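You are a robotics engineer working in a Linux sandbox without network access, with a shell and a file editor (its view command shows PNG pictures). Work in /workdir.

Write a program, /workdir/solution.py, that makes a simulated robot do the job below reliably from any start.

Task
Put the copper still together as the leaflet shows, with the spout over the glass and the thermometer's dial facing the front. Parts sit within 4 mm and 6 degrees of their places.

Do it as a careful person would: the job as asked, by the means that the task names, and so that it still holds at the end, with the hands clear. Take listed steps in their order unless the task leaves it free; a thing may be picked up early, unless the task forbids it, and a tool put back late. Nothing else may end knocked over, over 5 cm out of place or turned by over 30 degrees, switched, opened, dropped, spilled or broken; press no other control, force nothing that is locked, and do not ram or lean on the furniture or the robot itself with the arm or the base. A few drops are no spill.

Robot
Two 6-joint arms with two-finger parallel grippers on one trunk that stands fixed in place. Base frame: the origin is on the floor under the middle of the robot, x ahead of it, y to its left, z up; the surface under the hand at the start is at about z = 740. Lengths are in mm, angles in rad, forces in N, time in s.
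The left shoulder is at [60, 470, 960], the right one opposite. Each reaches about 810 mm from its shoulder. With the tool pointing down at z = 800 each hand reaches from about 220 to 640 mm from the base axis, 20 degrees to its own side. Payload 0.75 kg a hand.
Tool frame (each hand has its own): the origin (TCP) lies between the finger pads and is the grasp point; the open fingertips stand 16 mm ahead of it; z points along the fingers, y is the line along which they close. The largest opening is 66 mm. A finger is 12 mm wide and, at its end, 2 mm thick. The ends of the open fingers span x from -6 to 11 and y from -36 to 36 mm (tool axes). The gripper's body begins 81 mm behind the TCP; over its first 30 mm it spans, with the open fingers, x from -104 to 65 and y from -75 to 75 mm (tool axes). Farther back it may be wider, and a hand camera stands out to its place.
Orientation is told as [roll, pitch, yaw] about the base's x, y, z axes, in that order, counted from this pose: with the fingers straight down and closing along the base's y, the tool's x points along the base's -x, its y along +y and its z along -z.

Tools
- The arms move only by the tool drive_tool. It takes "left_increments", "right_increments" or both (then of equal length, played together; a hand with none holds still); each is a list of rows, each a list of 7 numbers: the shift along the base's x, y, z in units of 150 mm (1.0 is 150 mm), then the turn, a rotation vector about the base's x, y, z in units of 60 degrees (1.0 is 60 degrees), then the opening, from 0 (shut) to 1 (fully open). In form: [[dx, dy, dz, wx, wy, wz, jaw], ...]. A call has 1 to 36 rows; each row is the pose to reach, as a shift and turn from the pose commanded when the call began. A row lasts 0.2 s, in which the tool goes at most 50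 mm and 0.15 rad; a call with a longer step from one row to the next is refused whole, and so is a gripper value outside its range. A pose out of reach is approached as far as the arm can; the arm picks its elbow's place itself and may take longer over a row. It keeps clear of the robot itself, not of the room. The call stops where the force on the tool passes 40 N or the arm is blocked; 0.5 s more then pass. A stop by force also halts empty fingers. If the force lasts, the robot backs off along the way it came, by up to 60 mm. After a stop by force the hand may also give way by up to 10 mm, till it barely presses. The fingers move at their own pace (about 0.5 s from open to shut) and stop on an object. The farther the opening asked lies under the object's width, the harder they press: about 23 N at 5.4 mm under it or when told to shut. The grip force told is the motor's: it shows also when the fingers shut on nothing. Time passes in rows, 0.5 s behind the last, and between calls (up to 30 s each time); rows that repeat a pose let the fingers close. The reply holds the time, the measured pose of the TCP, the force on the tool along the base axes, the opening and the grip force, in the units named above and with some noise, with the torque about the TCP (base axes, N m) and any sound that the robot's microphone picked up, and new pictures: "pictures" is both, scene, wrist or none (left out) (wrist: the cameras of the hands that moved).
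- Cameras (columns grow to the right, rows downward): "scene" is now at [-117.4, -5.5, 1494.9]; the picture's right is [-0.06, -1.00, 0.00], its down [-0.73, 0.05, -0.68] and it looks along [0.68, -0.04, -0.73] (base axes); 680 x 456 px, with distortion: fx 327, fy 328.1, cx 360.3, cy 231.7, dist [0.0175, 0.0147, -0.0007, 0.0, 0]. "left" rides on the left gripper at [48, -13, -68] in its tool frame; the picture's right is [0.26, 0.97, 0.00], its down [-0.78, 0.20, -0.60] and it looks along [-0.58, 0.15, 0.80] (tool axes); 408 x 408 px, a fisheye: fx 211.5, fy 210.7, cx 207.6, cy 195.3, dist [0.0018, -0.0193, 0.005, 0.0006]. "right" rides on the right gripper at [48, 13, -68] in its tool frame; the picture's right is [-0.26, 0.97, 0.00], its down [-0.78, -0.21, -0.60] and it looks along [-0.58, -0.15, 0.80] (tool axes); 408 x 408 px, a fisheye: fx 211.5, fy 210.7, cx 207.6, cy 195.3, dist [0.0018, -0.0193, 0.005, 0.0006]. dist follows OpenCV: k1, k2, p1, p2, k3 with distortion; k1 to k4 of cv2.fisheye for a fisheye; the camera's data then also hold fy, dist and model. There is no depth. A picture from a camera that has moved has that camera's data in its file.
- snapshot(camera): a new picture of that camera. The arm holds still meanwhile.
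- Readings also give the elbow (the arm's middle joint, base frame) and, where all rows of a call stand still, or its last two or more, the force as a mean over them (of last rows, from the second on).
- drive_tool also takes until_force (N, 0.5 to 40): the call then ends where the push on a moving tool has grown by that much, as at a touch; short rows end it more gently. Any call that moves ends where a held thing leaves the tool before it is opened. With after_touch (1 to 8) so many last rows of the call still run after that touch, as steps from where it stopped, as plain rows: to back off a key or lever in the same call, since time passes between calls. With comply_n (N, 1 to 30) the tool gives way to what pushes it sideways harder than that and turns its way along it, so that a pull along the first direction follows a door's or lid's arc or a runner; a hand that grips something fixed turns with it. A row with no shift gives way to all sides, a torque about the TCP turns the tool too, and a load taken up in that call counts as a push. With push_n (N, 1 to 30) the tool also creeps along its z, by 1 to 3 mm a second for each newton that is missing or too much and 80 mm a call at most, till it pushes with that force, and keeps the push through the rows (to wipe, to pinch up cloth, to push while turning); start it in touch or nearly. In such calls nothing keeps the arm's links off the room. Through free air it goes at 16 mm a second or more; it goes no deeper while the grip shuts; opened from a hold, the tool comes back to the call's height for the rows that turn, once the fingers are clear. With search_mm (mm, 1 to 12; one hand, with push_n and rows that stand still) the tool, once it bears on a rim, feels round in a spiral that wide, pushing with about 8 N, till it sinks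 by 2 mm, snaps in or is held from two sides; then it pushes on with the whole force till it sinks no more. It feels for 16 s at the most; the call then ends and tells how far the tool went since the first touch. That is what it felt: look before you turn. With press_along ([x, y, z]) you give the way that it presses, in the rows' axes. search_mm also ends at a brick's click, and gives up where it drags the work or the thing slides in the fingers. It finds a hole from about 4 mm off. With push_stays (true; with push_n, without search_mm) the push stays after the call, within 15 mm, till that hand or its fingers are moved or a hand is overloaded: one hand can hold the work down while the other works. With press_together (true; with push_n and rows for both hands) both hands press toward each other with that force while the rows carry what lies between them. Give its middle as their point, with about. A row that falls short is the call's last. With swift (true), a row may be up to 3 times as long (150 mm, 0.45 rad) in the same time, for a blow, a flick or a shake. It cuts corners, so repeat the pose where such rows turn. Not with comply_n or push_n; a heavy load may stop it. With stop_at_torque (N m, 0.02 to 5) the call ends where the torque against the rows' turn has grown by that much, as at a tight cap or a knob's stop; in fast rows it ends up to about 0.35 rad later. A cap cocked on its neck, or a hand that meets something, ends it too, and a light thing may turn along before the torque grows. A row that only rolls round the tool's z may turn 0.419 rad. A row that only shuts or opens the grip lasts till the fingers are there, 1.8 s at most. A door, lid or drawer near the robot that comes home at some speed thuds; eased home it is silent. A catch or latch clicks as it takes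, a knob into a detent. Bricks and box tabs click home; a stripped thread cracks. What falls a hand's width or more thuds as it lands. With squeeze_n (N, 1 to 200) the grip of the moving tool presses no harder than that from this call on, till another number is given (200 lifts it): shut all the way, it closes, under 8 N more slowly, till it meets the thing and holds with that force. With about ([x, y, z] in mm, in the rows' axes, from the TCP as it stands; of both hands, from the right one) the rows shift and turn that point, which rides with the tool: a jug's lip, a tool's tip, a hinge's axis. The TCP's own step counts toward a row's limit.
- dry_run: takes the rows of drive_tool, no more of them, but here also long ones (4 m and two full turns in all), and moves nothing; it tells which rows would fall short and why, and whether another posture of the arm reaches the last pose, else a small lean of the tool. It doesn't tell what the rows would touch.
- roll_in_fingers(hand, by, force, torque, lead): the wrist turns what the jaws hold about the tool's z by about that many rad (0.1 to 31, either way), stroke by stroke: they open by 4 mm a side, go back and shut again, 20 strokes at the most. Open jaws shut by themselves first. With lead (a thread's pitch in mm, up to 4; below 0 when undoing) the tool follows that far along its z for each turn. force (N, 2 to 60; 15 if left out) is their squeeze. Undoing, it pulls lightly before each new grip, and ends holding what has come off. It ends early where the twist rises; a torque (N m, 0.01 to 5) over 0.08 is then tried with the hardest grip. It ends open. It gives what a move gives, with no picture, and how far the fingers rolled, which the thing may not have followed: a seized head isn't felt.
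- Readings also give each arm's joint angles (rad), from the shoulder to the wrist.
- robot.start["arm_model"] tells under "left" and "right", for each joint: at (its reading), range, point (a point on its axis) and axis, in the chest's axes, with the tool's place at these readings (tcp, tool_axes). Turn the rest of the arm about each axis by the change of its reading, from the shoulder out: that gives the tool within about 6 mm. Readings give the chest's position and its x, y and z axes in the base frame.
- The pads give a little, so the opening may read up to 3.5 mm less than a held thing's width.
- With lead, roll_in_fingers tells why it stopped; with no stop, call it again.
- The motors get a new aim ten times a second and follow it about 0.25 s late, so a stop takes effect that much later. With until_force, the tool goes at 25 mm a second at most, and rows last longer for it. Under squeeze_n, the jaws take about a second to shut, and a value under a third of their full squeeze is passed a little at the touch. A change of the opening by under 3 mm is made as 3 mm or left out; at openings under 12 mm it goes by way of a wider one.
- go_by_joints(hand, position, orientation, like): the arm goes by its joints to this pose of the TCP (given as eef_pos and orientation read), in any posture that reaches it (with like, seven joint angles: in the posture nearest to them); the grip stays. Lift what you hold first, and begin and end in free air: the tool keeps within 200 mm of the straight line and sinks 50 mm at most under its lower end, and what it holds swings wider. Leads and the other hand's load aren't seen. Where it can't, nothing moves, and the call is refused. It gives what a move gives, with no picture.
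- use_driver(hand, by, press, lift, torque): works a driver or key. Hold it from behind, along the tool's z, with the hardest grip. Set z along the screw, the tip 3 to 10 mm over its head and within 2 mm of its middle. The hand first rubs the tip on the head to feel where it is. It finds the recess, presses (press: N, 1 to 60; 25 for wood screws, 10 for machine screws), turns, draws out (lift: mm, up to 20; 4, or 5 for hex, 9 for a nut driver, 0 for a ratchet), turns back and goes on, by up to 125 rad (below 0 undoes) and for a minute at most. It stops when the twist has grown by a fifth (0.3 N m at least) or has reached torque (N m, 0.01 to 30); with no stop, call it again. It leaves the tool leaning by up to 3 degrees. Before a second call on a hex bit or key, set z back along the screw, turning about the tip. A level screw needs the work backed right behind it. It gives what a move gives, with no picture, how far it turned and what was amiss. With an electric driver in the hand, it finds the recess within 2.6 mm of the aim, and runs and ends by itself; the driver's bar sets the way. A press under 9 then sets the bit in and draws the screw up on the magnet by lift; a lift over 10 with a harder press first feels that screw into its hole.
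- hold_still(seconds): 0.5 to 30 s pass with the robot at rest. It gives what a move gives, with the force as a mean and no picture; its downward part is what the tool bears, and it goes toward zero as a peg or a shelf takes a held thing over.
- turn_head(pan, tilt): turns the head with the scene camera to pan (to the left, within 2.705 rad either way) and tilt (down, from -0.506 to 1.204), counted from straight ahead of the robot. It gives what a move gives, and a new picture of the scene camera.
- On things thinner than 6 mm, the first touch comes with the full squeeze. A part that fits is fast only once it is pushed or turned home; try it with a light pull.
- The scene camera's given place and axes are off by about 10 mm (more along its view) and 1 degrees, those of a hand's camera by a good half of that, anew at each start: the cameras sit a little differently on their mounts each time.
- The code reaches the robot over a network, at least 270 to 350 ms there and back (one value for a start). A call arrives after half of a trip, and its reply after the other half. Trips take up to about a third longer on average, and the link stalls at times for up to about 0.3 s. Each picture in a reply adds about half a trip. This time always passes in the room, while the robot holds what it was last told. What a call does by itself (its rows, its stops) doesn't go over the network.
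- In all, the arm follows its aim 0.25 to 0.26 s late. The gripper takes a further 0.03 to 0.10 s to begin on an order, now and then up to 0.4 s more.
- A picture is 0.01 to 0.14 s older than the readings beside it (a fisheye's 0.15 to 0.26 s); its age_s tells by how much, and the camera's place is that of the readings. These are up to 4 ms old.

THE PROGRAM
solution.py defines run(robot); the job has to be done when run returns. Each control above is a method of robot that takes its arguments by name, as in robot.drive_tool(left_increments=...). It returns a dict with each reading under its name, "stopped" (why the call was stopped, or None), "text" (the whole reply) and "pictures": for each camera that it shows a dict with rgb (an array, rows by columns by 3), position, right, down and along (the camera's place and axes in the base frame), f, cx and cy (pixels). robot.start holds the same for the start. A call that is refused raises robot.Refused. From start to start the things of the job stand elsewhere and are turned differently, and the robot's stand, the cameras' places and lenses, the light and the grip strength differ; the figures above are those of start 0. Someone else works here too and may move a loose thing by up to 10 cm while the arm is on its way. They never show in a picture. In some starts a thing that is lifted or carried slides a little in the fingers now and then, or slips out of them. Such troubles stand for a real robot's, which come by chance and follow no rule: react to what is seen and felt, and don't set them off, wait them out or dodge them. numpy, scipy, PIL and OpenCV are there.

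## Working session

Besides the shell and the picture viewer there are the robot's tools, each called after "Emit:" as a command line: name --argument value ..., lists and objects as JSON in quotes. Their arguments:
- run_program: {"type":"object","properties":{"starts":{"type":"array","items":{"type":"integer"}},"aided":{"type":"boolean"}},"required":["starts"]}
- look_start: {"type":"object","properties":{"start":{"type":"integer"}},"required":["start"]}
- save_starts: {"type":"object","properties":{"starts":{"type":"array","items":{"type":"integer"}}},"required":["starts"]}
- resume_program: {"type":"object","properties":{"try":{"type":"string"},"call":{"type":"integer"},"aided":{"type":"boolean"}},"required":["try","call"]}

Start 0 reads:
clock: 0.0
left_eef_pos: [342.6, 91.7, 1036.5]
left_orientation: [0.009, 0.007, -0.002]
left_contact_force: [-1.1, 1.2, -0.5]
left_wrist_torque: [0.04, 0.01, 0.02]
left_width: 66.0
left_grip_force: 0.0
left_joint angles: [0.93, 0.415, 0.0, 1.07, 0.0, 1.669, 0.927]
left_elbow: [165.0, 328.9, 1210.1]
right_eef_pos: [318.1, -156.5, 1058.3]
right_orientation: [-0.009, 0.007, 0.0]
right_contact_force: [0.1, 0.6, -0.6]
right_wrist_torque: [-0.03, 0.0, 0.0]
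right_width: 66.0
right_grip_force: 0.0
right_joint angles: [0.881, 0.168, 0.0, 1.363, 0.0, 1.621, 0.88]
right_elbow: [128.9, -385.9, 1246.0]
chest position: [0.1, -0.0, 960.0]
chest axes: [[1.0, -0.0002, 0.0], [0.0002, 1.0, 0.0], [0.0, 0.0, 1.0]]
head pan, tilt: [-0.061, 0.824]
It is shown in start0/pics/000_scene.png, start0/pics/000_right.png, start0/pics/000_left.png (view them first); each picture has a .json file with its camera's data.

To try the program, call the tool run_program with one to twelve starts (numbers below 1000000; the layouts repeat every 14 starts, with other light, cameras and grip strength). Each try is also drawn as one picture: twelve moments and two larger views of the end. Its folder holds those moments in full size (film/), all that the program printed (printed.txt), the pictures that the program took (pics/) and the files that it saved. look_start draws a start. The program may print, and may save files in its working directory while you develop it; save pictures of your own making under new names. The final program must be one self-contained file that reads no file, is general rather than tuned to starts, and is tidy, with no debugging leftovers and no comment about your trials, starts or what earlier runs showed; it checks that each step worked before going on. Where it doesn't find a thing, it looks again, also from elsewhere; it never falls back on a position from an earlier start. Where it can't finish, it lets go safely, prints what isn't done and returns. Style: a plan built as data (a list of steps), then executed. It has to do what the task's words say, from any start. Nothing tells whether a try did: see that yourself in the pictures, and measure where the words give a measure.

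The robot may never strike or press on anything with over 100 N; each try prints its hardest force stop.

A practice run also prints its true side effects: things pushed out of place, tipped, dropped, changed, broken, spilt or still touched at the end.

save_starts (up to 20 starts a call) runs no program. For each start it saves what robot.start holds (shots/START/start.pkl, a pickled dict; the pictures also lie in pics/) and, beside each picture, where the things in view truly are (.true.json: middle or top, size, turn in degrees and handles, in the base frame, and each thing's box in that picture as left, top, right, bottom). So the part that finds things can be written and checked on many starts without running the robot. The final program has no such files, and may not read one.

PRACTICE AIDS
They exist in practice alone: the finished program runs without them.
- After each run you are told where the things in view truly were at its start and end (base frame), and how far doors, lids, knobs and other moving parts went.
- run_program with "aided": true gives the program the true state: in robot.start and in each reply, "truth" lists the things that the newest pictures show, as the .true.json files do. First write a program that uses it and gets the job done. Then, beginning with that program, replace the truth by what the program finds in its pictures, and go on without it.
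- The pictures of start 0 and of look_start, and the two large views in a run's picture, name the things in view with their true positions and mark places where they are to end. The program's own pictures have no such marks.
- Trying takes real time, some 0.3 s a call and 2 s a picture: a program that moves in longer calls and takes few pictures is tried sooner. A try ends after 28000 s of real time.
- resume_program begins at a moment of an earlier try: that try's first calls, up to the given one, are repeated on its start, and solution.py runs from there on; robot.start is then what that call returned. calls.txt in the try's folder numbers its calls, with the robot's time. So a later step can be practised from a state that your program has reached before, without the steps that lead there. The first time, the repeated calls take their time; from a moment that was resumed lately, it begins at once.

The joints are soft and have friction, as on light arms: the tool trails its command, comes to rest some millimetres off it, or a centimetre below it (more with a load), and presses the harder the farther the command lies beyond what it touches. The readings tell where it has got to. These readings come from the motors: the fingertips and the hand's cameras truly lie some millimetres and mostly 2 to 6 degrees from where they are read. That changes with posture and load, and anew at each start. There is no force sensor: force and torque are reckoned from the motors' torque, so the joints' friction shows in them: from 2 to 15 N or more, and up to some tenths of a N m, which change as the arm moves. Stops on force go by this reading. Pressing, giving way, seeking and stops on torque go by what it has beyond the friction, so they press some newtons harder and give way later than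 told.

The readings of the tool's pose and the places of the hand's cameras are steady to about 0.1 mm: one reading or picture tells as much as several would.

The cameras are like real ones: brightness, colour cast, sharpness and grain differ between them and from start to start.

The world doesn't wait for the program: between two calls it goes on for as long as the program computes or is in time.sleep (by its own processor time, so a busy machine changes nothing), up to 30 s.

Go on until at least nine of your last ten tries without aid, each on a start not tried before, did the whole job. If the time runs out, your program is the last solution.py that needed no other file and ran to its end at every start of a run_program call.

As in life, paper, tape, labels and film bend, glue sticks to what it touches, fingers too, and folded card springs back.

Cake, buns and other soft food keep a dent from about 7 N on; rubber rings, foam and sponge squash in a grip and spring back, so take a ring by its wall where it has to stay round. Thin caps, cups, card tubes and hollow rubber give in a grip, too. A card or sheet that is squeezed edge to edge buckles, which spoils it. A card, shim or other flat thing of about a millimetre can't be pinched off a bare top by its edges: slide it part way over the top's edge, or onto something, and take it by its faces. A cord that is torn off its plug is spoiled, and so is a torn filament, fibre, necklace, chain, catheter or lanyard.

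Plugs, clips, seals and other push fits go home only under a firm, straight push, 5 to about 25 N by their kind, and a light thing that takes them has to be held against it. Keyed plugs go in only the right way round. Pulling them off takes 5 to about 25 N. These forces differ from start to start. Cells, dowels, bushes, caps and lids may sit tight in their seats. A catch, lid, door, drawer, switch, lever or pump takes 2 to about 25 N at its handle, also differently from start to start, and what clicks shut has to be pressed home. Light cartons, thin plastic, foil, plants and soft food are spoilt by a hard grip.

```bash
cd /workdir; ls -laR . | head -50; cat start0/pics/*.json; nproc; free -g; python3 -c "import cv2, numpy, scipy; print(cv2.__version__, numpy.__version__, scipy.__version__)"; pip list 2>/dev/null
```

```text
.:
total 16
drwxr-xr-x  4 agent agent 4096 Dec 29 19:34 .
drwxr-xr-x 22 root  root  4096 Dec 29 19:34 ..
drwxr-xr-x  2 agent agent 4096 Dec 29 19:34 pics
drwxr-xr-x  3 agent agent 4096 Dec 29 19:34 start0

./pics:
total 8
drwxr-xr-x 2 agent agent 4096 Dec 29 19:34 .
drwxr-xr-x 4 agent agent 4096 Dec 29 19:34 ..

./start0:
total 12
drwxr-xr-x 3 agent agent 4096 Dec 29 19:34 .
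drwxr-xr-x 4 agent agent 4096 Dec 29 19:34 ..
drwxr-xr-x 2 agent agent 4096 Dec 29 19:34 pics

./start0/pics:
total 836
drwxr-xr-x 2 agent agent   4096 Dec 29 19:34 .
drwxr-xr-x 3 agent agent   4096 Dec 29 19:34 ..
-rw-r--r-- 1 agent agent    269 Jan  1  1970 000_left.json
-rw-r--r-- 1 agent agent 238498 Jan  1  1970 000_left.png
-rw-r--r-- 1 agent agent    269 Jan  1  1970 000_right.json
-rw-r--r-- 1 agent agent 224527 Jan  1  1970 000_right.png
-rw-r--r-- 1 agent agent    270 Jan  1  1970 000_scene.json
-rw-r--r-- 1 agent agent 366622 Jan  1  1970 000_scene.png
{"position": [295.1, 78.8, 1104.5], "right": [-0.2542, 0.9671, 0.0099], "down": [0.7801, 0.199, 0.5932], "along": [0.5717, 0.1585, -0.8049], "f": 211.5, "cx": 207.6, "cy": 195.3, "fy": 210.7, "dist": [0.0018, -0.0193, 0.005, 0.0006], "model": "fisheye", "age_s": 0.181}{"position": [270.4, -143.1, 1126.2], "right": [0.255, 0.9668, -0.01], "down": [0.7799, -0.1995, 0.5932], "along": [0.5715, -0.159, -0.805], "f": 211.5, "cx": 207.6, "cy": 195.3, "fy": 210.7, "dist": [0.0018, -0.0193, 0.005, 0.0006], "model": "fisheye", "age_s": 0.216}{"position": [-117.4, -5.5, 1494.9], "right": [-0.0616, -0.9981, 0.0], "down": [-0.7318, 0.0452, -0.68], "along": [0.6787, -0.0419, -0.7332], "f": 327.0, "cx": 360.3, "cy": 231.7, "fy": 328.1, "dist": [0.0175, 0.0147, -0.0007, 0.0, 0], "model": "radial", "age_s": 0.044}2
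               total        used        free      shared  buff/cache   available
Mem:               3           0           3           0           0           3
Swap:              0           0           0
4.12.0 2.3.5 1.16.1
```

View /workdir/start0/pics/000_scene.png

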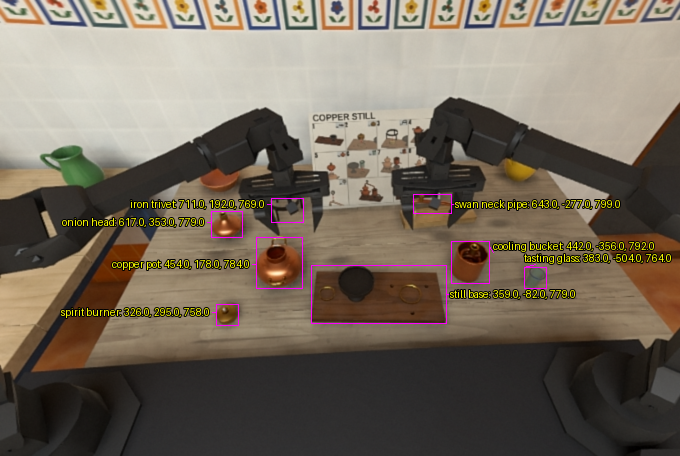

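View /workdir/start0/pics/000_right.png

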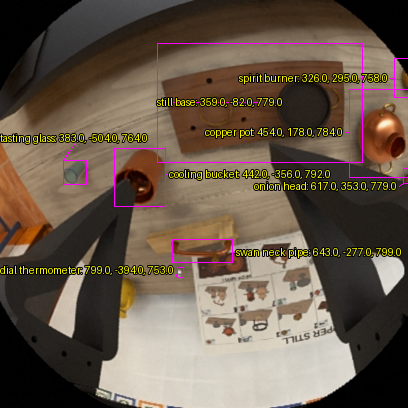

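View /workdir/start0/pics/000_left.png

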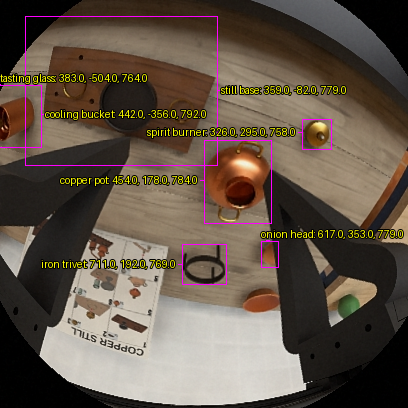

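Emit:
save_starts --starts '[0,1,2,3,4,5,6,7,8,9,10,11,12,13]'

```text
shots/0: start.pkl, pics/000_scene.true.json, pics/000_right.true.json, pics/000_left.true.json
shots/1: start.pkl, pics/000_scene.true.json, pics/000_right.true.json, pics/000_left.true.json
shots/2: start.pkl, pics/000_scene.true.json, pics/000_right.true.json, pics/000_left.true.json
shots/3: start.pkl, pics/000_scene.true.json, pics/000_right.true.json, pics/000_left.true.json
shots/4: start.pkl, pics/000_scene.true.json, pics/000_right.true.json, pics/000_left.true.json
shots/5: start.pkl, pics/000_scene.true.json, pics/000_right.true.json, pics/000_left.true.json
shots/6: start.pkl, pics/000_scene.true.json, pics/000_right.true.json, pics/000_left.true.json
shots/7: start.pkl, pics/000_scene.true.json, pics/000_right.true.json, pics/000_left.true.json
shots/8: start.pkl, pics/000_scene.true.json, pics/000_right.true.json, pics/000_left.true.json
shots/9: start.pkl, pics/000_scene.true.json, pics/000_right.true.json, pics/000_left.true.json
shots/10: start.pkl, pics/000_scene.true.json, pics/000_right.true.json, pics/000_left.true.json
shots/11: start.pkl, pics/000_scene.true.json, pics/000_right.true.json, pics/000_left.true.json
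shots/12: start.pkl, pics/000_scene.true.json, pics/000_right.true.json, pics/000_left.true.json
shots/13: start.pkl, pics/000_scene.true.json, pics/000_right.true.json, pics/000_left.true.json
```

Emit:
look_start --start 1

```text
clock: 0.0
left_eef_pos: [325.2, 140.6, 1056.2]
left_orientation: [0.009, 0.007, -0.002]
left_contact_force: [0.3, 0.1, 0.6]
left_wrist_torque: [0.02, 0.0, 0.03]
left_width: 66.0
left_grip_force: 0.1
left_joint angles: [0.894, 0.227, 0.0, 1.286, 0.002, 1.639, 0.89]
left_elbow: [139.0, 372.1, 1239.1]
right_eef_pos: [339.7, -702.6, 1051.5]
right_orientation: [0.023, 0.026, -0.002]
right_contact_force: [0.1, 0.2, 0.3]
right_wrist_torque: [0.03, 0.03, 0.0]
right_width: 66.0
right_grip_force: 0.1
right_joint angles: [-0.695, 0.038, 0.0, 1.553, 0.0, 1.587, -0.693]
right_elbow: [114.9, -516.0, 1257.1]
chest position: [-0.2, -0.1, 960.3]
chest axes: [[1.0, -0.0002, 0.0], [0.0002, 1.0, 0.0], [0.0, 0.0, 1.0]]
head pan, tilt: [-0.044, 0.801]
pictures: runs/002_start1/pics/000_scene.png, runs/002_start1/pics/000_right.png, runs/002_start1/pics/000_left.png
```

View /workdir/runs/002_start1/pics/000_scene.png

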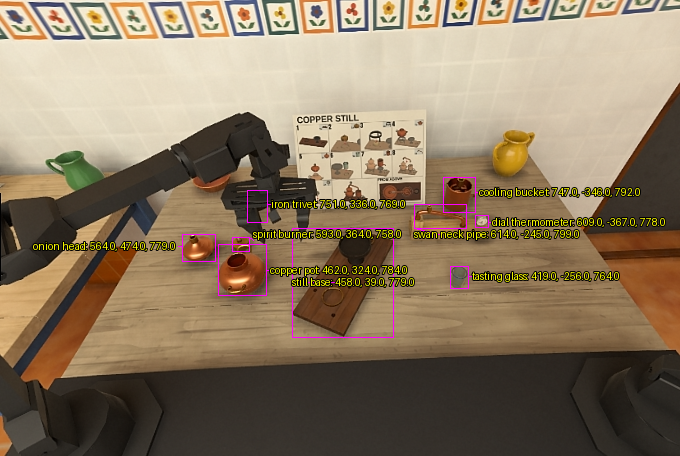

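```bash
cd /workdir; ls -R shots/0 runs; for f in shots/0/pics/*.true.json; do echo $f; cat $f; echo; done; python3 -c "
import pickle
s=pickle.load(open('shots/0/start.pkl','rb'))
for k,v in s.items():
    if k=='pictures':
        for c,p in v.items(): print(c,{a:(b if a!='rgb' else b.shape) for a,b in p.items()})
    else: print(k,':',v)
"; python3 -m pip list 2>/dev/null; python3 --version; which gcc g++ cc
```

```text
runs:
002_start1

runs/002_start1:
pics

runs/002_start1/pics:
000_left.json
000_left.png
000_right.json
000_right.png
000_scene.json
000_scene.png

shots/0:
pics
start.pkl

shots/0/pics:
000_left.json
000_left.png
000_left.true.json
000_right.json
000_right.png
000_right.true.json
000_scene.json
000_scene.png
000_scene.true.json
shots/0/pics/000_left.true.json
{"time_s": 0.0, "things": [{"name": "still base", "centre": [359.0, -82.0, 779.0], "size": [330.0, 144.0, 79.0], "yaw": 87.0, "tilt": 0, "foot_top_z": [740.0, 819.0], "box": [25, 16, 217, 165]}, {"name": "spirit burner", "centre": [326.0, 295.0, 758.0], "size": [48.0, 48.0, 36.0], "yaw": 93.0, "tilt": 0, "foot_top_z": [740.0, 776.0], "box": [302, 119, 331, 149]}, {"name": "iron trivet", "centre": [711.0, 192.0, 769.0], "size": [101.0, 108.0, 58.0], "yaw": -51.0, "tilt": 0, "foot_top_z": [740.0, 798.0], "box": [182, 244, 226, 284]}, {"name": "copper pot", "centre": [454.0, 178.0, 784.0], "size": [158.0, 118.0, 88.0], "yaw": 4.0, "tilt": 0, "foot_top_z": [740.0, 828.0], "box": [204, 140, 271, 223]}, {"name": "onion head", "centre": [617.0, 353.0, 779.0], "size": [82.0, 82.0, 78.0], "yaw": -132.0, "tilt": 0, "foot_top_z": [740.0, 818.0], "box": [261, 241, 278, 267]}, {"name": "tasting glass", "centre": [383.0, -504.0, 764.0], "size": [39.0, 39.0, 48.0], "yaw": 141.0, "tilt": 0, "foot_top_z": [740.0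, 788.0], "box": [-15, 81, -2, 102]}, {"name": "cooling bucket", "centre": [442.0, -356.0, 792.0], "size": [121.0, 80.0, 104.0], "yaw": -63.0, "tilt": 0, "foot_top_z": [740.0, 844.0], "box": [-15, 85, 41, 147]}, {"name": "swan neck pipe", "centre": [643.0, -277.0, 799.0], "size": [158.0, 18.0, 95.0], "yaw": -85.0, "tilt": 0, "foot_top_z": [752.0, 847.0]}, {"name": "dial thermometer", "centre": [799.0, -394.0, 753.0], "size": [34.0, 12.0, 51.0], "yaw": 160.0, "tilt": 62, "foot_top_z": [726.0, 780.0]}]}
shots/0/pics/000_right.true.json
{"time_s": 0.0, "things": [{"name": "still base", "centre": [359.0, -82.0, 779.0], "size": [330.0, 144.0, 79.0], "yaw": 87.0, "tilt": 0, "foot_top_z": [740.0, 819.0], "box": [157, 43, 362, 162]}, {"name": "spirit burner", "centre": [326.0, 295.0, 758.0], "size": [48.0, 48.0, 36.0], "yaw": 93.0, "tilt": 0, "foot_top_z": [740.0, 776.0], "box": [394, 58, 424, 97]}, {"name": "iron trivet", "centre": [711.0, 192.0, 769.0], "size": [101.0, 108.0, 58.0], "yaw": -51.0, "tilt": 0, "foot_top_z": [740.0, 798.0]}, {"name": "copper pot", "centre": [454.0, 178.0, 784.0], "size": [158.0, 118.0, 88.0], "yaw": 4.0, "tilt": 0, "foot_top_z": [740.0, 828.0], "box": [349, 89, 409, 177]}, {"name": "onion head", "centre": [617.0, 353.0, 779.0], "size": [82.0, 82.0, 78.0], "yaw": -132.0, "tilt": 0, "foot_top_z": [740.0, 818.0], "box": [403, 168, 424, 183]}, {"name": "tasting glass", "centre": [383.0, -504.0, 764.0], "size": [39.0, 39.0, 48.0], "yaw": 141.0, "tilt": 0, "foot_top_z": [740.0, 788.0], "box": [63, 160, 86, 184]}, {"name": "cooling bucket", "centre": [442.0, -356.0, 792.0], "size": [121.0, 80.0, 104.0], "yaw": -63.0, "tilt": 0, "foot_top_z": [740.0, 844.0], "box": [114, 148, 165, 206]}, {"name": "swan neck pipe", "centre": [643.0, -277.0, 799.0], "size":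 [158.0, 18.0, 95.0], "yaw": -85.0, "tilt": 0, "foot_top_z": [752.0, 847.0], "box": [172, 239, 232, 262]}, {"name": "dial thermometer", "centre": [799.0, -394.0, 753.0], "size": [34.0, 12.0, 51.0], "yaw": 160.0, "tilt": 62, "foot_top_z": [726.0, 780.0], "box": [177, 267, 183, 277]}]}
shots/0/pics/000_scene.true.json
{"time_s": 0.0, "things": [{"name": "still base", "centre": [359.0, -82.0, 779.0], "size": [330.0, 144.0, 79.0], "yaw": 87.0, "tilt": 0, "foot_top_z": [740.0, 819.0], "box": [311, 265, 446, 323]}, {"name": "spirit burner", "centre": [326.0, 295.0, 758.0], "size": [48.0, 48.0, 36.0], "yaw": 93.0, "tilt": 0, "foot_top_z": [740.0, 776.0], "box": [216, 304, 238, 325]}, {"name": "iron trivet", "centre": [711.0, 192.0, 769.0], "size": [101.0, 108.0, 58.0], "yaw": -51.0, "tilt": 0, "foot_top_z": [740.0, 798.0], "box": [271, 198, 303, 222]}, {"name": "copper pot", "centre": [454.0, 178.0, 784.0], "size": [158.0, 118.0, 88.0], "yaw": 4.0, "tilt": 0, "foot_top_z": [740.0, 828.0], "box": [256, 237, 302, 288]}, {"name": "onion head", "centre": [617.0, 353.0, 779.0], "size": [82.0, 82.0, 78.0], "yaw": -132.0, "tilt": 0, "foot_top_z": [740.0, 818.0], "box": [211, 211, 242, 237]}, {"name": "tasting glass", "centre": [383.0, -504.0, 764.0], "size": [39.0, 39.0, 48.0], "yaw": 141.0, "tilt": 0, "foot_top_z": [740.0, 788.0], "box": [524, 267, 546, 288]}, {"name": "cooling bucket", "centre": [442.0, -356.0, 792.0], "size": [121.0, 80.0, 104.0], "yaw": -63.0, "tilt": 0, "foot_top_z": [740.0, 844.0], "box": [451, 241, 489, 283]}, {"name": "swan neck pipe", "centre": [643.0, -277.0, 799.0], "size": [158.0, 18.0, 95.0], "yaw": -85.0, "tilt": 0, "foot_top_z": [752.0, 847.0], "box": [413, 194, 451, 213]}, {"name": "dial thermometer", "centre": [799.0, -394.0, 753.0], "size": [34.0, 12.0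, 51.0], "yaw": 160.0, "tilt": 62, "foot_top_z": [726.0, 780.0]}]}
stopped : None
text : clock: 0.0
left_eef_pos: [342.6, 91.7, 1036.5]
left_orientation: [0.009, 0.007, -0.002]
left_contact_force: [-1.1, 1.2, -0.5]
left_wrist_torque: [0.04, 0.01, 0.02]
left_width: 66.0
left_grip_force: 0.0
left_joint angles: [0.93, 0.415, 0.0, 1.07, 0.0, 1.669, 0.927]
left_elbow: [165.0, 328.9, 1210.1]
right_eef_pos: [318.1, -156.5, 1058.3]
right_orientation: [-0.009, 0.007, 0.0]
right_contact_force: [0.1, 0.6, -0.6]
right_wrist_torque: [-0.03, 0.0, 0.0]
right_width: 66.0
right_grip_force: 0.0
right_joint angles: [0.881, 0.168, 0.0, 1.363, 0.0, 1.621, 0.88]
right_elbow: [128.9, -385.9, 1246.0]
chest position: [0.1, -0.0, 960.0]
chest axes: [[1.0, -0.0002, 0.0], [0.0002, 1.0, 0.0], [0.0, 0.0, 1.0]]
head pan, tilt: [-0.061, 0.824]
clock : 0.0
left_eef_pos : [342.6, 91.7, 1036.5]
left_orientation : [0.009, 0.007, -0.002]
left_contact_force : [-1.1, 1.2, -0.5]
left_wrist_torque : [0.04, 0.01, 0.02]
left_width : 66.0
left_grip_force : 0.0
left_joint angles : [0.93, 0.415, 0.0, 1.07, 0.0, 1.669, 0.927]
left_elbow : [165.0, 328.9, 1210.1]
right_eef_pos : [318.1, -156.5, 1058.3]
right_orientation : [-0.009, 0.007, 0.0]
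right_contact_force : [0.1, 0.6, -0.6]
right_wrist_torque : [-0.03, 0.0, 0.0]
right_width : 66.0
right_grip_force : 0.0
right_joint angles : [0.881, 0.168, 0.0, 1.363, 0.0, 1.621, 0.88]
right_elbow : [128.9, -385.9, 1246.0]
chest position : [0.1, -0.0, 960.0]
chest axes : [[1.0, -0.0002, 0.0], [0.0002, 1.0, 0.0], [0.0, 0.0, 1.0]]
head pan, tilt : [-0.061, 0.824]
scene {'position': array([-117.4,   -5.5, 1494.9]), 'right': array([-0.0616, -0.9981,  0.    ]), 'down': array([-0.7318,  0.0452, -0.68  ]), 'along': array([ 0.6787, -0.0419, -0.7332]), 'f': 327.0, 'cx': 360.3, 'cy': 231.7, 'fy': 328.1, 'dist': array([ 0.0175,  0.0147, -0.0007,  0.    ,  0.    ]), 'model': 'radial', 'age_s': 0.044, 'rgb': (456, 680, 3)}
right {'position': array([ 270.4, -143.1, 1126.2]), 'right': array([ 0.255 ,  0.9668, -0.01  ]), 'down': array([ 0.7799, -0.1995,  0.5932]), 'along': array([ 0.5715, -0.159 , -0.805 ]), 'f': 211.5, 'cx': 207.6, 'cy': 195.3, 'fy': 210.7, 'dist': array([ 0.0018, -0.0193,  0.005 ,  0.0006]), 'model': 'fisheye', 'age_s': 0.216, 'rgb': (408, 408, 3)}
left {'position': array([ 295.1,   78.8, 1104.5]), 'right': array([-0.2542,  0.9671,  0.0099]), 'down': array([0.7801, 0.199 , 0.5932]), 'along': array([ 0.5717,  0.1585, -0.8049]), 'f': 211.5, 'cx': 207.6, 'cy': 195.3, 'fy': 210.7, 'dist': array([ 0.0018, -0.0193,  0.005 ,  0.0006]), 'model': 'fisheye', 'age_s': 0.181, 'rgb': (408, 408, 3)}
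arm_model : {'left': {'at': [0.92956, 0.41539, 0.0, 1.06954, 0.0, 1.66819, 0.92694], 'range': [[-3.05433, 3.05433], [-1.81514, 1.22173], [0.0, 0.0], [0.03491, 3.10669], [-3.05433, 3.05433], [-1.8326, 2.19911], [-3.05433, 3.05433]], 'point': [[60.0, 470.0, -48.1], [60.0, 470.0, 0.0], [60.0, 470.0, 0.0], [165.0, 329.3, 250.5], [284.2, 169.6, 267.6], [343.8, 89.8, 276.2], [343.1, 90.8, 171.4]], 'axis': [[0.0, 0.0, -1.0], [0.8014, 0.5982, 0.0], [0.0, 0.0, 0.0], [0.8014, 0.5982, 0.0], [-0.596, 0.7984, -0.0857], [0.8014, 0.5982, 0.0], [0.0069, -0.0094, 0.9999]], 'slides': [False, False, False, False, False, False, False], 'tcp': [342.5, 91.7, 76.5], 'tool_axes': [[-1.0, 0.0018, 0.0061], [0.0018, 1.0, 0.0093], [-0.0061, 0.0094, -0.9999]]}, 'right': {'at': [0.88226, 0.16685, 0.0, 1.36328, 0.00052, 1.62211, 0.88052], 'range': [[-3.05433, 3.05433], [-1.81514, 1.22173], [0.0, 0.0], [0.03491, 3.10669], [-3.05433, 3.05433], [-1.8326, 2.19911], [-3.05433, 3.05433]], 'point': [[60.0, -470.0, -48.0], [60.0, -470.0, 0.0], [60.0, -470.0, 0.0], [129.0, -386.2, 285.9], [256.0, -231.9, 294.1], [319.4, -154.7, 298.2], [318.7, -155.6, 193.4]], 'axis': [[0.0, 0.0, 1.0], [-0.7721, 0.6355, 0.0], [0.0, 0.0, 0.0], [-0.7721, 0.6355, 0.0], [0.6349, 0.7715, 0.0407], [-0.7722, 0.6354, 0.0006], [-0.0072, -0.0079, -0.9999]], 'slides': [False, False, False, False, False, False, False], 'tcp': [318.1, -156.3, 98.4], 'tool_axes': [[-1.0, -0.0009, 0.0065], [-0.001, 1.0, -0.0079], [-0.0065, -0.0079, -0.9999]]}}
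Python 3.13.15which: no gcc in (/usr/local/sbin:/usr/local/bin:/usr/sbin:/usr/bin:/sbin:/bin)
which: no g++ in (/usr/local/sbin:/usr/local/bin:/usr/sbin:/usr/bin:/sbin:/bin)
which: no cc in (/usr/local/sbin:/usr/local/bin:/usr/sbin:/usr/bin:/sbin:/bin)
```

```bash
cd /workdir; cat > /tmp/m.py <<'E'
import json,pickle,cv2,numpy as np
ims=[]
for s in range(14):
    st=pickle.load(open(f'shots/{s}/start.pkl','rb'))
    T={}
    for c in ['scene','left','right']:
        for t in json.load(open(f'shots/{s}/pics/000_{c}.true.json'))['things']: T[t['name']]=t
    print('START',s,st['left_eef_pos'],st['right_eef_pos'],st['head pan, tilt'],st['chest position'])
    for n in sorted(T):
        t=T[n]; print('   ',n.ljust(18),t['centre'],t['size'],t['yaw'],t['tilt'],t['foot_top_z'],{k:v for k,v in t.items() if k not in('name','centre','size','yaw','tilt','foot_top_z','box')})
    im=st['pictures']['scene']['rgb'][:,:,::-1].copy()
    cv2.putText(im,str(s),(10,440),0,1,(0,255,255),2)
    ims.append(im)
for k in range(0,14,4):
    g=ims[k:k+4]
    while len(g)<4: g.append(np.zeros_like(ims[0]))
    cv2.imwrite(f'/tmp/m{k//4}.png',np.vstack([np.hstack(g[:2]),np.hstack(g[2:])]))
E
python3 /tmp/m.py
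```

```text
START 0 [342.6, 91.7, 1036.5] [318.1, -156.5, 1058.3] [-0.061, 0.824] [0.1, -0.0, 960.0]
    cooling bucket     [442.0, -356.0, 792.0] [121.0, 80.0, 104.0] -63.0 0 [740.0, 844.0] {}
    copper pot         [454.0, 178.0, 784.0] [158.0, 118.0, 88.0] 4.0 0 [740.0, 828.0] {}
    dial thermometer   [799.0, -394.0, 753.0] [34.0, 12.0, 51.0] 160.0 62 [726.0, 780.0] {}
    iron trivet        [711.0, 192.0, 769.0] [101.0, 108.0, 58.0] -51.0 0 [740.0, 798.0] {}
    onion head         [617.0, 353.0, 779.0] [82.0, 82.0, 78.0] -132.0 0 [740.0, 818.0] {}
    spirit burner      [326.0, 295.0, 758.0] [48.0, 48.0, 36.0] 93.0 0 [740.0, 776.0] {}
    still base         [359.0, -82.0, 779.0] [330.0, 144.0, 79.0] 87.0 0 [740.0, 819.0] {}
    swan neck pipe     [643.0, -277.0, 799.0] [158.0, 18.0, 95.0] -85.0 0 [752.0, 847.0] {}
    tasting glass      [383.0, -504.0, 764.0] [39.0, 39.0, 48.0] 141.0 0 [740.0, 788.0] {}
START 1 [325.2, 140.6, 1056.2] [339.7, -702.6, 1051.5] [-0.044, 0.801] [-0.2, -0.1, 960.3]
    cooling bucket     [747.0, -346.0, 792.0] [121.0, 80.0, 104.0] -67.0 0 [740.0, 844.0] {}
    copper pot         [462.0, 324.0, 784.0] [158.0, 118.0, 88.0] -177.0 0 [740.0, 828.0] {}
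    dial thermometer   [609.0, -367.0, 778.0] [34.0, 12.0, 51.0] -92.0 0 [752.0, 803.0] {}
    iron trivet        [751.0, 336.0, 769.0] [101.0, 108.0, 58.0] -134.0 0 [740.0, 798.0] {}
    onion head         [564.0, 474.0, 779.0] [82.0, 82.0, 78.0] -2.0 0 [740.0, 818.0] {}
    spirit burner      [593.0, 364.0, 758.0] [48.0, 48.0, 36.0] 80.0 0 [740.0, 776.0] {}
    still base         [458.0, 39.0, 779.0] [330.0, 144.0, 79.0] -27.0 0 [740.0, 819.0] {}
    swan neck pipe     [614.0, -245.0, 799.0] [158.0, 18.0, 95.0] -92.0 0 [752.0, 847.0] {}
    tasting glass      [419.0, -256.0, 764.0] [39.0, 39.0, 48.0] -95.0 0 [740.0, 788.0] {}
START 2 [329.3, 130.2, 985.3] [323.1, -144.8, 1028.5] [0.143, 0.974] [-0.1, 0.1, 960.0]
    cooling bucket     [445.0, -262.0, 792.0] [121.0, 80.0, 104.0] 70.0 0 [740.0, 844.0] {}
    copper pot         [322.0, 326.0, 784.0] [158.0, 118.0, 88.0] -116.0 0 [740.0, 828.0] {}
    dial thermometer   [706.0, -367.0, 766.0] [34.0, 12.0, 51.0] -138.0 0 [740.0, 791.0] {}
    iron trivet        [526.0, 309.0, 769.0] [101.0, 108.0, 58.0] 143.0 0 [740.0, 798.0] {}
    onion head         [725.0, 322.0, 779.0] [82.0, 82.0, 78.0] -59.0 0 [740.0, 818.0] {}
    pipe holder        [640.0, -284.0, 770.0] [235.0, 64.0, 60.0] -80.0 0 [740.0, 800.0] {}
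    spirit burner      [623.0, 147.0, 758.0] [48.0, 48.0, 36.0] 140.0 0 [740.0, 776.0] {}
    still base         [452.0, -56.0, 779.0] [330.0, 144.0, 79.0] 0.0 0 [740.0, 819.0] {}
    swan neck pipe     [635.0, -257.0, 799.0] [158.0, 18.0, 95.0] -80.0 0 [752.0, 847.0] {}
    tasting glass      [404.0, -383.0, 764.0] [39.0, 39.0, 48.0] -124.0 0 [740.0, 788.0] {}
START 3 [307.5, 175.4, 1065.8] [347.0, -69.5, 996.0] [0.176, 0.862] [0.1, -0.1, 959.8]
    cooling bucket     [457.0, -133.0, 792.0] [121.0, 80.0, 104.0] 96.0 0 [740.0, 844.0] {}
    copper pot         [315.0, 359.0, 784.0] [158.0, 118.0, 88.0] -61.0 0 [740.0, 828.0] {}
    dial thermometer   [597.0, -479.0, 753.0] [34.0, 12.0, 51.0] 87.0 62 [726.0, 780.0] {}
    iron trivet        [581.0, 391.0, 769.0] [101.0, 108.0, 58.0] 95.0 0 [740.0, 798.0] {}
    onion head         [756.0, 501.0, 779.0] [82.0, 82.0, 78.0] 84.0 0 [740.0, 818.0] {}
    pipe holder        [612.0, -230.0, 770.0] [235.0, 64.0, 60.0] -93.0 0 [740.0, 800.0] {}
    spirit burner      [552.0, 271.0, 758.0] [48.0, 48.0, 36.0] -162.0 0 [740.0, 776.0] {}
    still base         [481.0, 89.0, 779.0] [330.0, 144.0, 79.0] 161.0 0 [740.0, 819.0] {}
    swan neck pipe     [613.0, -203.0, 799.0] [158.0, 18.0, 95.0] -93.0 0 [752.0, 847.0] {}
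    tasting glass      [500.0, -302.0, 764.0] [39.0, 39.0, 48.0] -58.0 0 [740.0, 788.0] {}
START 4 [390.8, 148.8, 957.2] [370.8, -193.1, 994.4] [-0.012, 0.817] [-0.1, -0.1, 960.1]
    cooling bucket     [516.0, -263.0, 792.0] [121.0, 80.0, 104.0] 109.0 0 [740.0, 844.0] {}
    copper pot         [482.0, 225.0, 784.0] [158.0, 118.0, 88.0] -13.0 0 [740.0, 828.0] {}
    dial thermometer   [610.0, -480.0, 746.0] [34.0, 12.0, 51.0] -95.0 90 [740.0, 752.0] {}
    iron trivet        [656.0, 232.0, 769.0] [101.0, 108.0, 58.0] -97.0 0 [740.0, 798.0] {}
    onion head         [517.0, 395.0, 779.0] [82.0, 82.0, 78.0] -128.0 0 [740.0, 818.0] {}
    pipe holder        [656.0, -320.0, 770.0] [235.0, 64.0, 60.0] -92.0 0 [740.0, 800.0] {}
    spirit burner      [780.0, 299.0, 758.0] [48.0, 48.0, 36.0] -91.0 0 [740.0, 776.0] {}
    still base         [446.0, -23.0, 779.0] [330.0, 144.0, 79.0] 174.0 0 [740.0, 819.0] {}
    swan neck pipe     [657.0, -292.0, 799.0] [158.0, 18.0, 95.0] -92.0 0 [752.0, 847.0] {}
    tasting glass      [539.0, -379.0, 764.0] [39.0, 39.0, 48.0] -66.0 0 [740.0, 788.0] {}
START 5 [329.1, 132.2, 1057.4] [332.4, -121.5, 1002.2] [0.115, 0.803] [0.0, -0.1, 960.1]
    cooling bucket     [348.0, -241.0, 792.0] [121.0, 80.0, 104.0] 67.0 0 [740.0, 844.0] {}
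    copper pot         [457.0, 272.0, 784.0] [158.0, 118.0, 88.0] -2.0 0 [740.0, 828.0] {}
    dial thermometer   [667.0, -335.0, 778.0] [34.0, 12.0, 51.0] -72.0 0 [752.0, 803.0] {}
    iron trivet        [646.0, 229.0, 769.0] [101.0, 108.0, 58.0] -7.0 0 [740.0, 798.0] {}
    onion head         [630.0, 454.0, 779.0] [82.0, 82.0, 78.0] 133.0 0 [740.0, 818.0] {}
    pipe holder        [638.0, -245.0, 770.0] [235.0, 64.0, 60.0] -72.0 0 [740.0, 800.0] {}
    spirit burner      [432.0, 481.0, 758.0] [48.0, 48.0, 36.0] -16.0 0 [740.0, 776.0] {}
    still base         [338.0, 20.0, 779.0] [330.0, 144.0, 79.0] 90.0 0 [740.0, 819.0] {}
    swan neck pipe     [629.0, -219.0, 799.0] [158.0, 18.0, 95.0] -72.0 0 [752.0, 847.0] {}
    tasting glass      [457.0, -381.0, 764.0] [39.0, 39.0, 48.0] 151.0 0 [740.0, 788.0] {}
START 6 [374.0, 188.2, 1019.7] [327.9, -133.1, 1020.1] [-0.148, 0.967] [-0.0, -0.1, 959.9]
    cooling bucket     [408.0, -232.0, 792.0] [121.0, 80.0, 104.0] 101.0 0 [740.0, 844.0] {}
    copper pot         [414.0, 221.0, 784.0] [158.0, 118.0, 88.0] 88.0 0 [740.0, 828.0] {}
    dial thermometer   [792.0, -389.0, 753.0] [34.0, 12.0, 51.0] 178.0 62 [726.0, 780.0] {}
    iron trivet        [679.0, 274.0, 769.0] [101.0, 108.0, 58.0] 157.0 0 [740.0, 798.0] {}
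    onion head         [626.0, 455.0, 779.0] [82.0, 82.0, 78.0] 145.0 0 [740.0, 818.0] {}
    pipe holder        [624.0, -283.0, 770.0] [235.0, 64.0, 60.0] -86.0 0 [740.0, 800.0] {}
    spirit burner      [558.0, 316.0, 758.0] [48.0, 48.0, 36.0] 149.0 0 [740.0, 776.0] {}
    still base         [436.0, 13.0, 779.0] [330.0, 144.0, 79.0] 10.0 0 [740.0, 819.0] {}
    swan neck pipe     [622.0, -256.0, 799.0] [158.0, 18.0, 95.0] -86.0 0 [752.0, 847.0] {}
    tasting glass      [416.0, -419.0, 764.0] [39.0, 39.0, 48.0] -170.0 0 [740.0, 788.0] {}
START 7 [331.0, 127.0, 1057.8] [327.4, -135.2, 1058.3] [0.105, 0.789] [0.0, -0.1, 960.1]
    cooling bucket     [493.0, -321.0, 792.0] [121.0, 80.0, 104.0] 8.0 0 [740.0, 844.0] {}
    copper pot         [407.0, 306.0, 784.0] [158.0, 118.0, 88.0] 17.0 0 [740.0, 828.0] {}
    dial thermometer   [633.0, -477.0, 746.0] [34.0, 12.0, 51.0] -32.0 90 [740.0, 752.0] {}
    iron trivet        [651.0, 236.0, 769.0] [101.0, 108.0, 58.0] -66.0 0 [740.0, 798.0] {}
    onion head         [737.0, 382.0, 779.0] [82.0, 82.0, 78.0] -173.0 0 [740.0, 818.0] {}
    spirit burner      [532.0, 132.0, 758.0] [48.0, 48.0, 36.0] 132.0 0 [740.0, 776.0] {}
    still base         [423.0, -60.0, 779.0] [330.0, 144.0, 79.0] -160.0 0 [740.0, 819.0] {}
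    swan neck pipe     [670.0, -310.0, 799.0] [158.0, 18.0, 95.0] -108.0 0 [752.0, 847.0] {}
    tasting glass      [471.0, -509.0, 764.0] [39.0, 39.0, 48.0] -43.0 0 [740.0, 788.0] {}
START 8 [320.9, 149.8, 1023.3] [337.1, -108.3, 1001.0] [0.033, 1.068] [-0.0, 0.0, 959.9]
    cooling bucket     [484.0, -152.0, 792.0] [121.0, 80.0, 104.0] -5.0 0 [740.0, 844.0] {}
    copper pot         [440.0, 310.0, 784.0] [158.0, 118.0, 88.0] -10.0 0 [740.0, 828.0] {}
    dial thermometer   [642.0, -344.0, 766.0] [34.0, 12.0, 51.0] -40.0 0 [740.0, 791.0] {}
    iron trivet        [679.0, 289.0, 769.0] [101.0, 108.0, 58.0] 89.0 0 [740.0, 798.0] {}
    onion head         [649.0, 513.0, 779.0] [82.0, 82.0, 78.0] -146.0 0 [740.0, 818.0] {}
    pipe holder        [650.0, -213.0, 770.0] [235.0, 64.0, 60.0] -91.0 0 [740.0, 800.0] {}
    spirit burner      [432.0, 461.0, 758.0] [48.0, 48.0, 36.0] -178.0 0 [740.0, 776.0] {}
    still base         [377.0, 28.0, 779.0] [330.0, 144.0, 79.0] -2.0 0 [740.0, 819.0] {}
    swan neck pipe     [650.0, -186.0, 799.0] [158.0, 18.0, 95.0] -91.0 0 [752.0, 847.0] {}
    tasting glass      [544.0, -252.0, 764.0] [39.0, 39.0, 48.0] -9.0 0 [740.0, 788.0] {}
START 9 [328.7, 131.4, 1012.5] [272.9, -97.8, 1060.4] [0.215, 0.969] [0.1, 0.1, 960.0]
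    cooling bucket     [323.0, -254.0, 792.0] [121.0, 80.0, 104.0] 135.0 0 [740.0, 844.0] {}
    copper pot         [388.0, 275.0, 784.0] [158.0, 118.0, 88.0] 6.0 0 [740.0, 828.0] {}
    dial thermometer   [642.0, -468.0, 746.0] [34.0, 12.0, 51.0] -52.0 90 [740.0, 752.0] {}
    iron trivet        [607.0, 231.0, 769.0] [101.0, 108.0, 58.0] 2.0 0 [740.0, 798.0] {}
    onion head         [404.0, 523.0, 779.0] [82.0, 82.0, 78.0] -28.0 0 [740.0, 818.0] {}
    spirit burner      [714.0, 337.0, 758.0] [48.0, 48.0, 36.0] -85.0 0 [740.0, 776.0] {}
    still base         [451.0, -3.0, 779.0] [330.0, 144.0, 79.0] -151.0 0 [740.0, 819.0] {}
    swan neck pipe     [626.0, -294.0, 799.0] [158.0, 18.0, 95.0] -107.0 0 [752.0, 847.0] {}
    tasting glass      [517.0, -371.0, 764.0] [39.0, 39.0, 48.0] -89.0 0 [740.0, 788.0] {}
START 10 [364.7, 204.7, 1037.0] [340.2, -99.3, 1037.3] [-0.017, 0.737] [0.0, 0.2, 960.0]
    cooling bucket     [399.0, -285.0, 792.0] [121.0, 80.0, 104.0] -12.0 0 [740.0, 844.0] {}
    copper pot         [410.0, 226.0, 784.0] [158.0, 118.0, 88.0] 147.0 0 [740.0, 828.0] {}
    dial thermometer   [650.0, -432.0, 746.0] [34.0, 12.0, 51.0] -5.0 90 [740.0, 752.0] {}
    iron trivet        [646.0, 315.0, 769.0] [101.0, 108.0, 58.0] 52.0 0 [740.0, 798.0] {}
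    onion head         [618.0, 483.0, 779.0] [82.0, 82.0, 78.0] 138.0 0 [740.0, 818.0] {}
    pipe holder        [596.0, -283.0, 770.0] [235.0, 64.0, 60.0] -86.0 0 [740.0, 800.0] {}
    spirit burner      [348.0, 368.0, 758.0] [48.0, 48.0, 36.0] 48.0 0 [740.0, 776.0] {}
    still base         [470.0, -5.0, 779.0] [330.0, 144.0, 79.0] 0.0 0 [740.0, 819.0] {}
    swan neck pipe     [594.0, -256.0, 799.0] [158.0, 18.0, 95.0] -86.0 0 [752.0, 847.0] {}
    tasting glass      [515.0, -407.0, 764.0] [39.0, 39.0, 48.0] -67.0 0 [740.0, 788.0] {}
START 11 [335.8, 112.0, 1043.8] [365.7, -203.0, 1035.3] [-0.033, 0.892] [0.0, 0.1, 960.0]
    cooling bucket     [628.0, -50.0, 792.0] [121.0, 80.0, 104.0] -10.0 0 [740.0, 844.0] {}
    copper pot         [356.0, 269.0, 784.0] [158.0, 118.0, 88.0] 166.0 0 [740.0, 828.0] {}
    dial thermometer   [524.0, -476.0, 753.0] [34.0, 12.0, 51.0] -107.0 62 [726.0, 780.0] {}
    iron trivet        [626.0, 106.0, 769.0] [101.0, 108.0, 58.0] 35.0 0 [740.0, 798.0] {}
    onion head         [510.0, 298.0, 779.0] [82.0, 82.0, 78.0] -175.0 0 [740.0, 818.0] {}
    pipe holder        [602.0, -258.0, 770.0] [235.0, 64.0, 60.0] -108.0 0 [740.0, 800.0] {}
    spirit burner      [514.0, 487.0, 758.0] [48.0, 48.0, 36.0] -113.0 0 [740.0, 776.0] {}
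    still base         [351.0, -121.0, 779.0] [330.0, 144.0, 79.0] -76.0 0 [740.0, 819.0] {}
    swan neck pipe     [611.0, -232.0, 799.0] [158.0, 18.0, 95.0] -108.0 0 [752.0, 847.0] {}
    tasting glass      [376.0, -435.0, 764.0] [39.0, 39.0, 48.0] -107.0 0 [740.0, 788.0] {}
START 12 [338.7, 104.2, 1005.7] [379.0, -235.6, 1012.1] [-0.093, 0.998] [-0.2, -0.0, 960.1]
    cooling bucket     [736.0, -341.0, 792.0] [121.0, 80.0, 104.0] -62.0 0 [740.0, 844.0] {}
    copper pot         [383.0, 198.0, 784.0] [158.0, 118.0, 88.0] -14.0 0 [740.0, 828.0] {}
    dial thermometer   [660.0, -305.0, 746.0] [34.0, 12.0, 51.0] -45.0 90 [740.0, 752.0] {}
    iron trivet        [589.0, 178.0, 769.0] [101.0, 108.0, 58.0] 26.0 0 [740.0, 798.0] {}
    onion head         [613.0, 396.0, 779.0] [82.0, 82.0, 78.0] 125.0 0 [740.0, 818.0] {}
    pipe holder        [593.0, -246.0, 770.0] [235.0, 64.0, 60.0] -91.0 0 [740.0, 800.0] {}
    spirit burner      [449.0, 331.0, 758.0] [48.0, 48.0, 36.0] 42.0 0 [740.0, 776.0] {}
    still base         [395.0, -114.0, 779.0] [330.0, 144.0, 79.0] -59.0 0 [740.0, 819.0] {}
    swan neck pipe     [593.0, -219.0, 799.0] [158.0, 18.0, 95.0] -91.0 0 [752.0, 847.0] {}
    tasting glass      [443.0, -387.0, 764.0] [39.0, 39.0, 48.0] -40.0 0 [740.0, 788.0] {}
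START 13 [283.5, 63.1, 1079.6] [352.2, -225.5, 992.5] [-0.127, 0.806] [-0.0, -0.1, 960.0]
    cooling bucket     [311.0, -387.0, 792.0] [121.0, 80.0, 104.0] 17.0 0 [740.0, 844.0] {}
    copper pot         [329.0, 238.0, 784.0] [158.0, 118.0, 88.0] -24.0 0 [740.0, 828.0] {}
    dial thermometer   [626.0, -415.0, 766.0] [34.0, 12.0, 51.0] -131.0 0 [740.0, 791.0] {}
    iron trivet        [618.0, 169.0, 769.0] [101.0, 108.0, 58.0] -124.0 0 [740.0, 798.0] {}
    onion head         [513.0, 339.0, 779.0] [82.0, 82.0, 78.0] 95.0 0 [740.0, 818.0] {}
    pipe holder        [647.0, -280.0, 770.0] [235.0, 64.0, 60.0] -104.0 0 [740.0, 800.0] {}
    spirit burner      [652.0, -91.0, 758.0] [48.0, 48.0, 36.0] 1.0 0 [740.0, 776.0] {}
    still base         [346.0, -73.0, 779.0] [330.0, 144.0, 79.0] -98.0 0 [740.0, 819.0] {}
    swan neck pipe     [654.0, -253.0, 799.0] [158.0, 18.0, 95.0] -104.0 0 [752.0, 847.0] {}
    tasting glass      [457.0, -424.0, 764.0] [39.0, 39.0, 48.0] -114.0 0 [740.0, 788.0] {}
```

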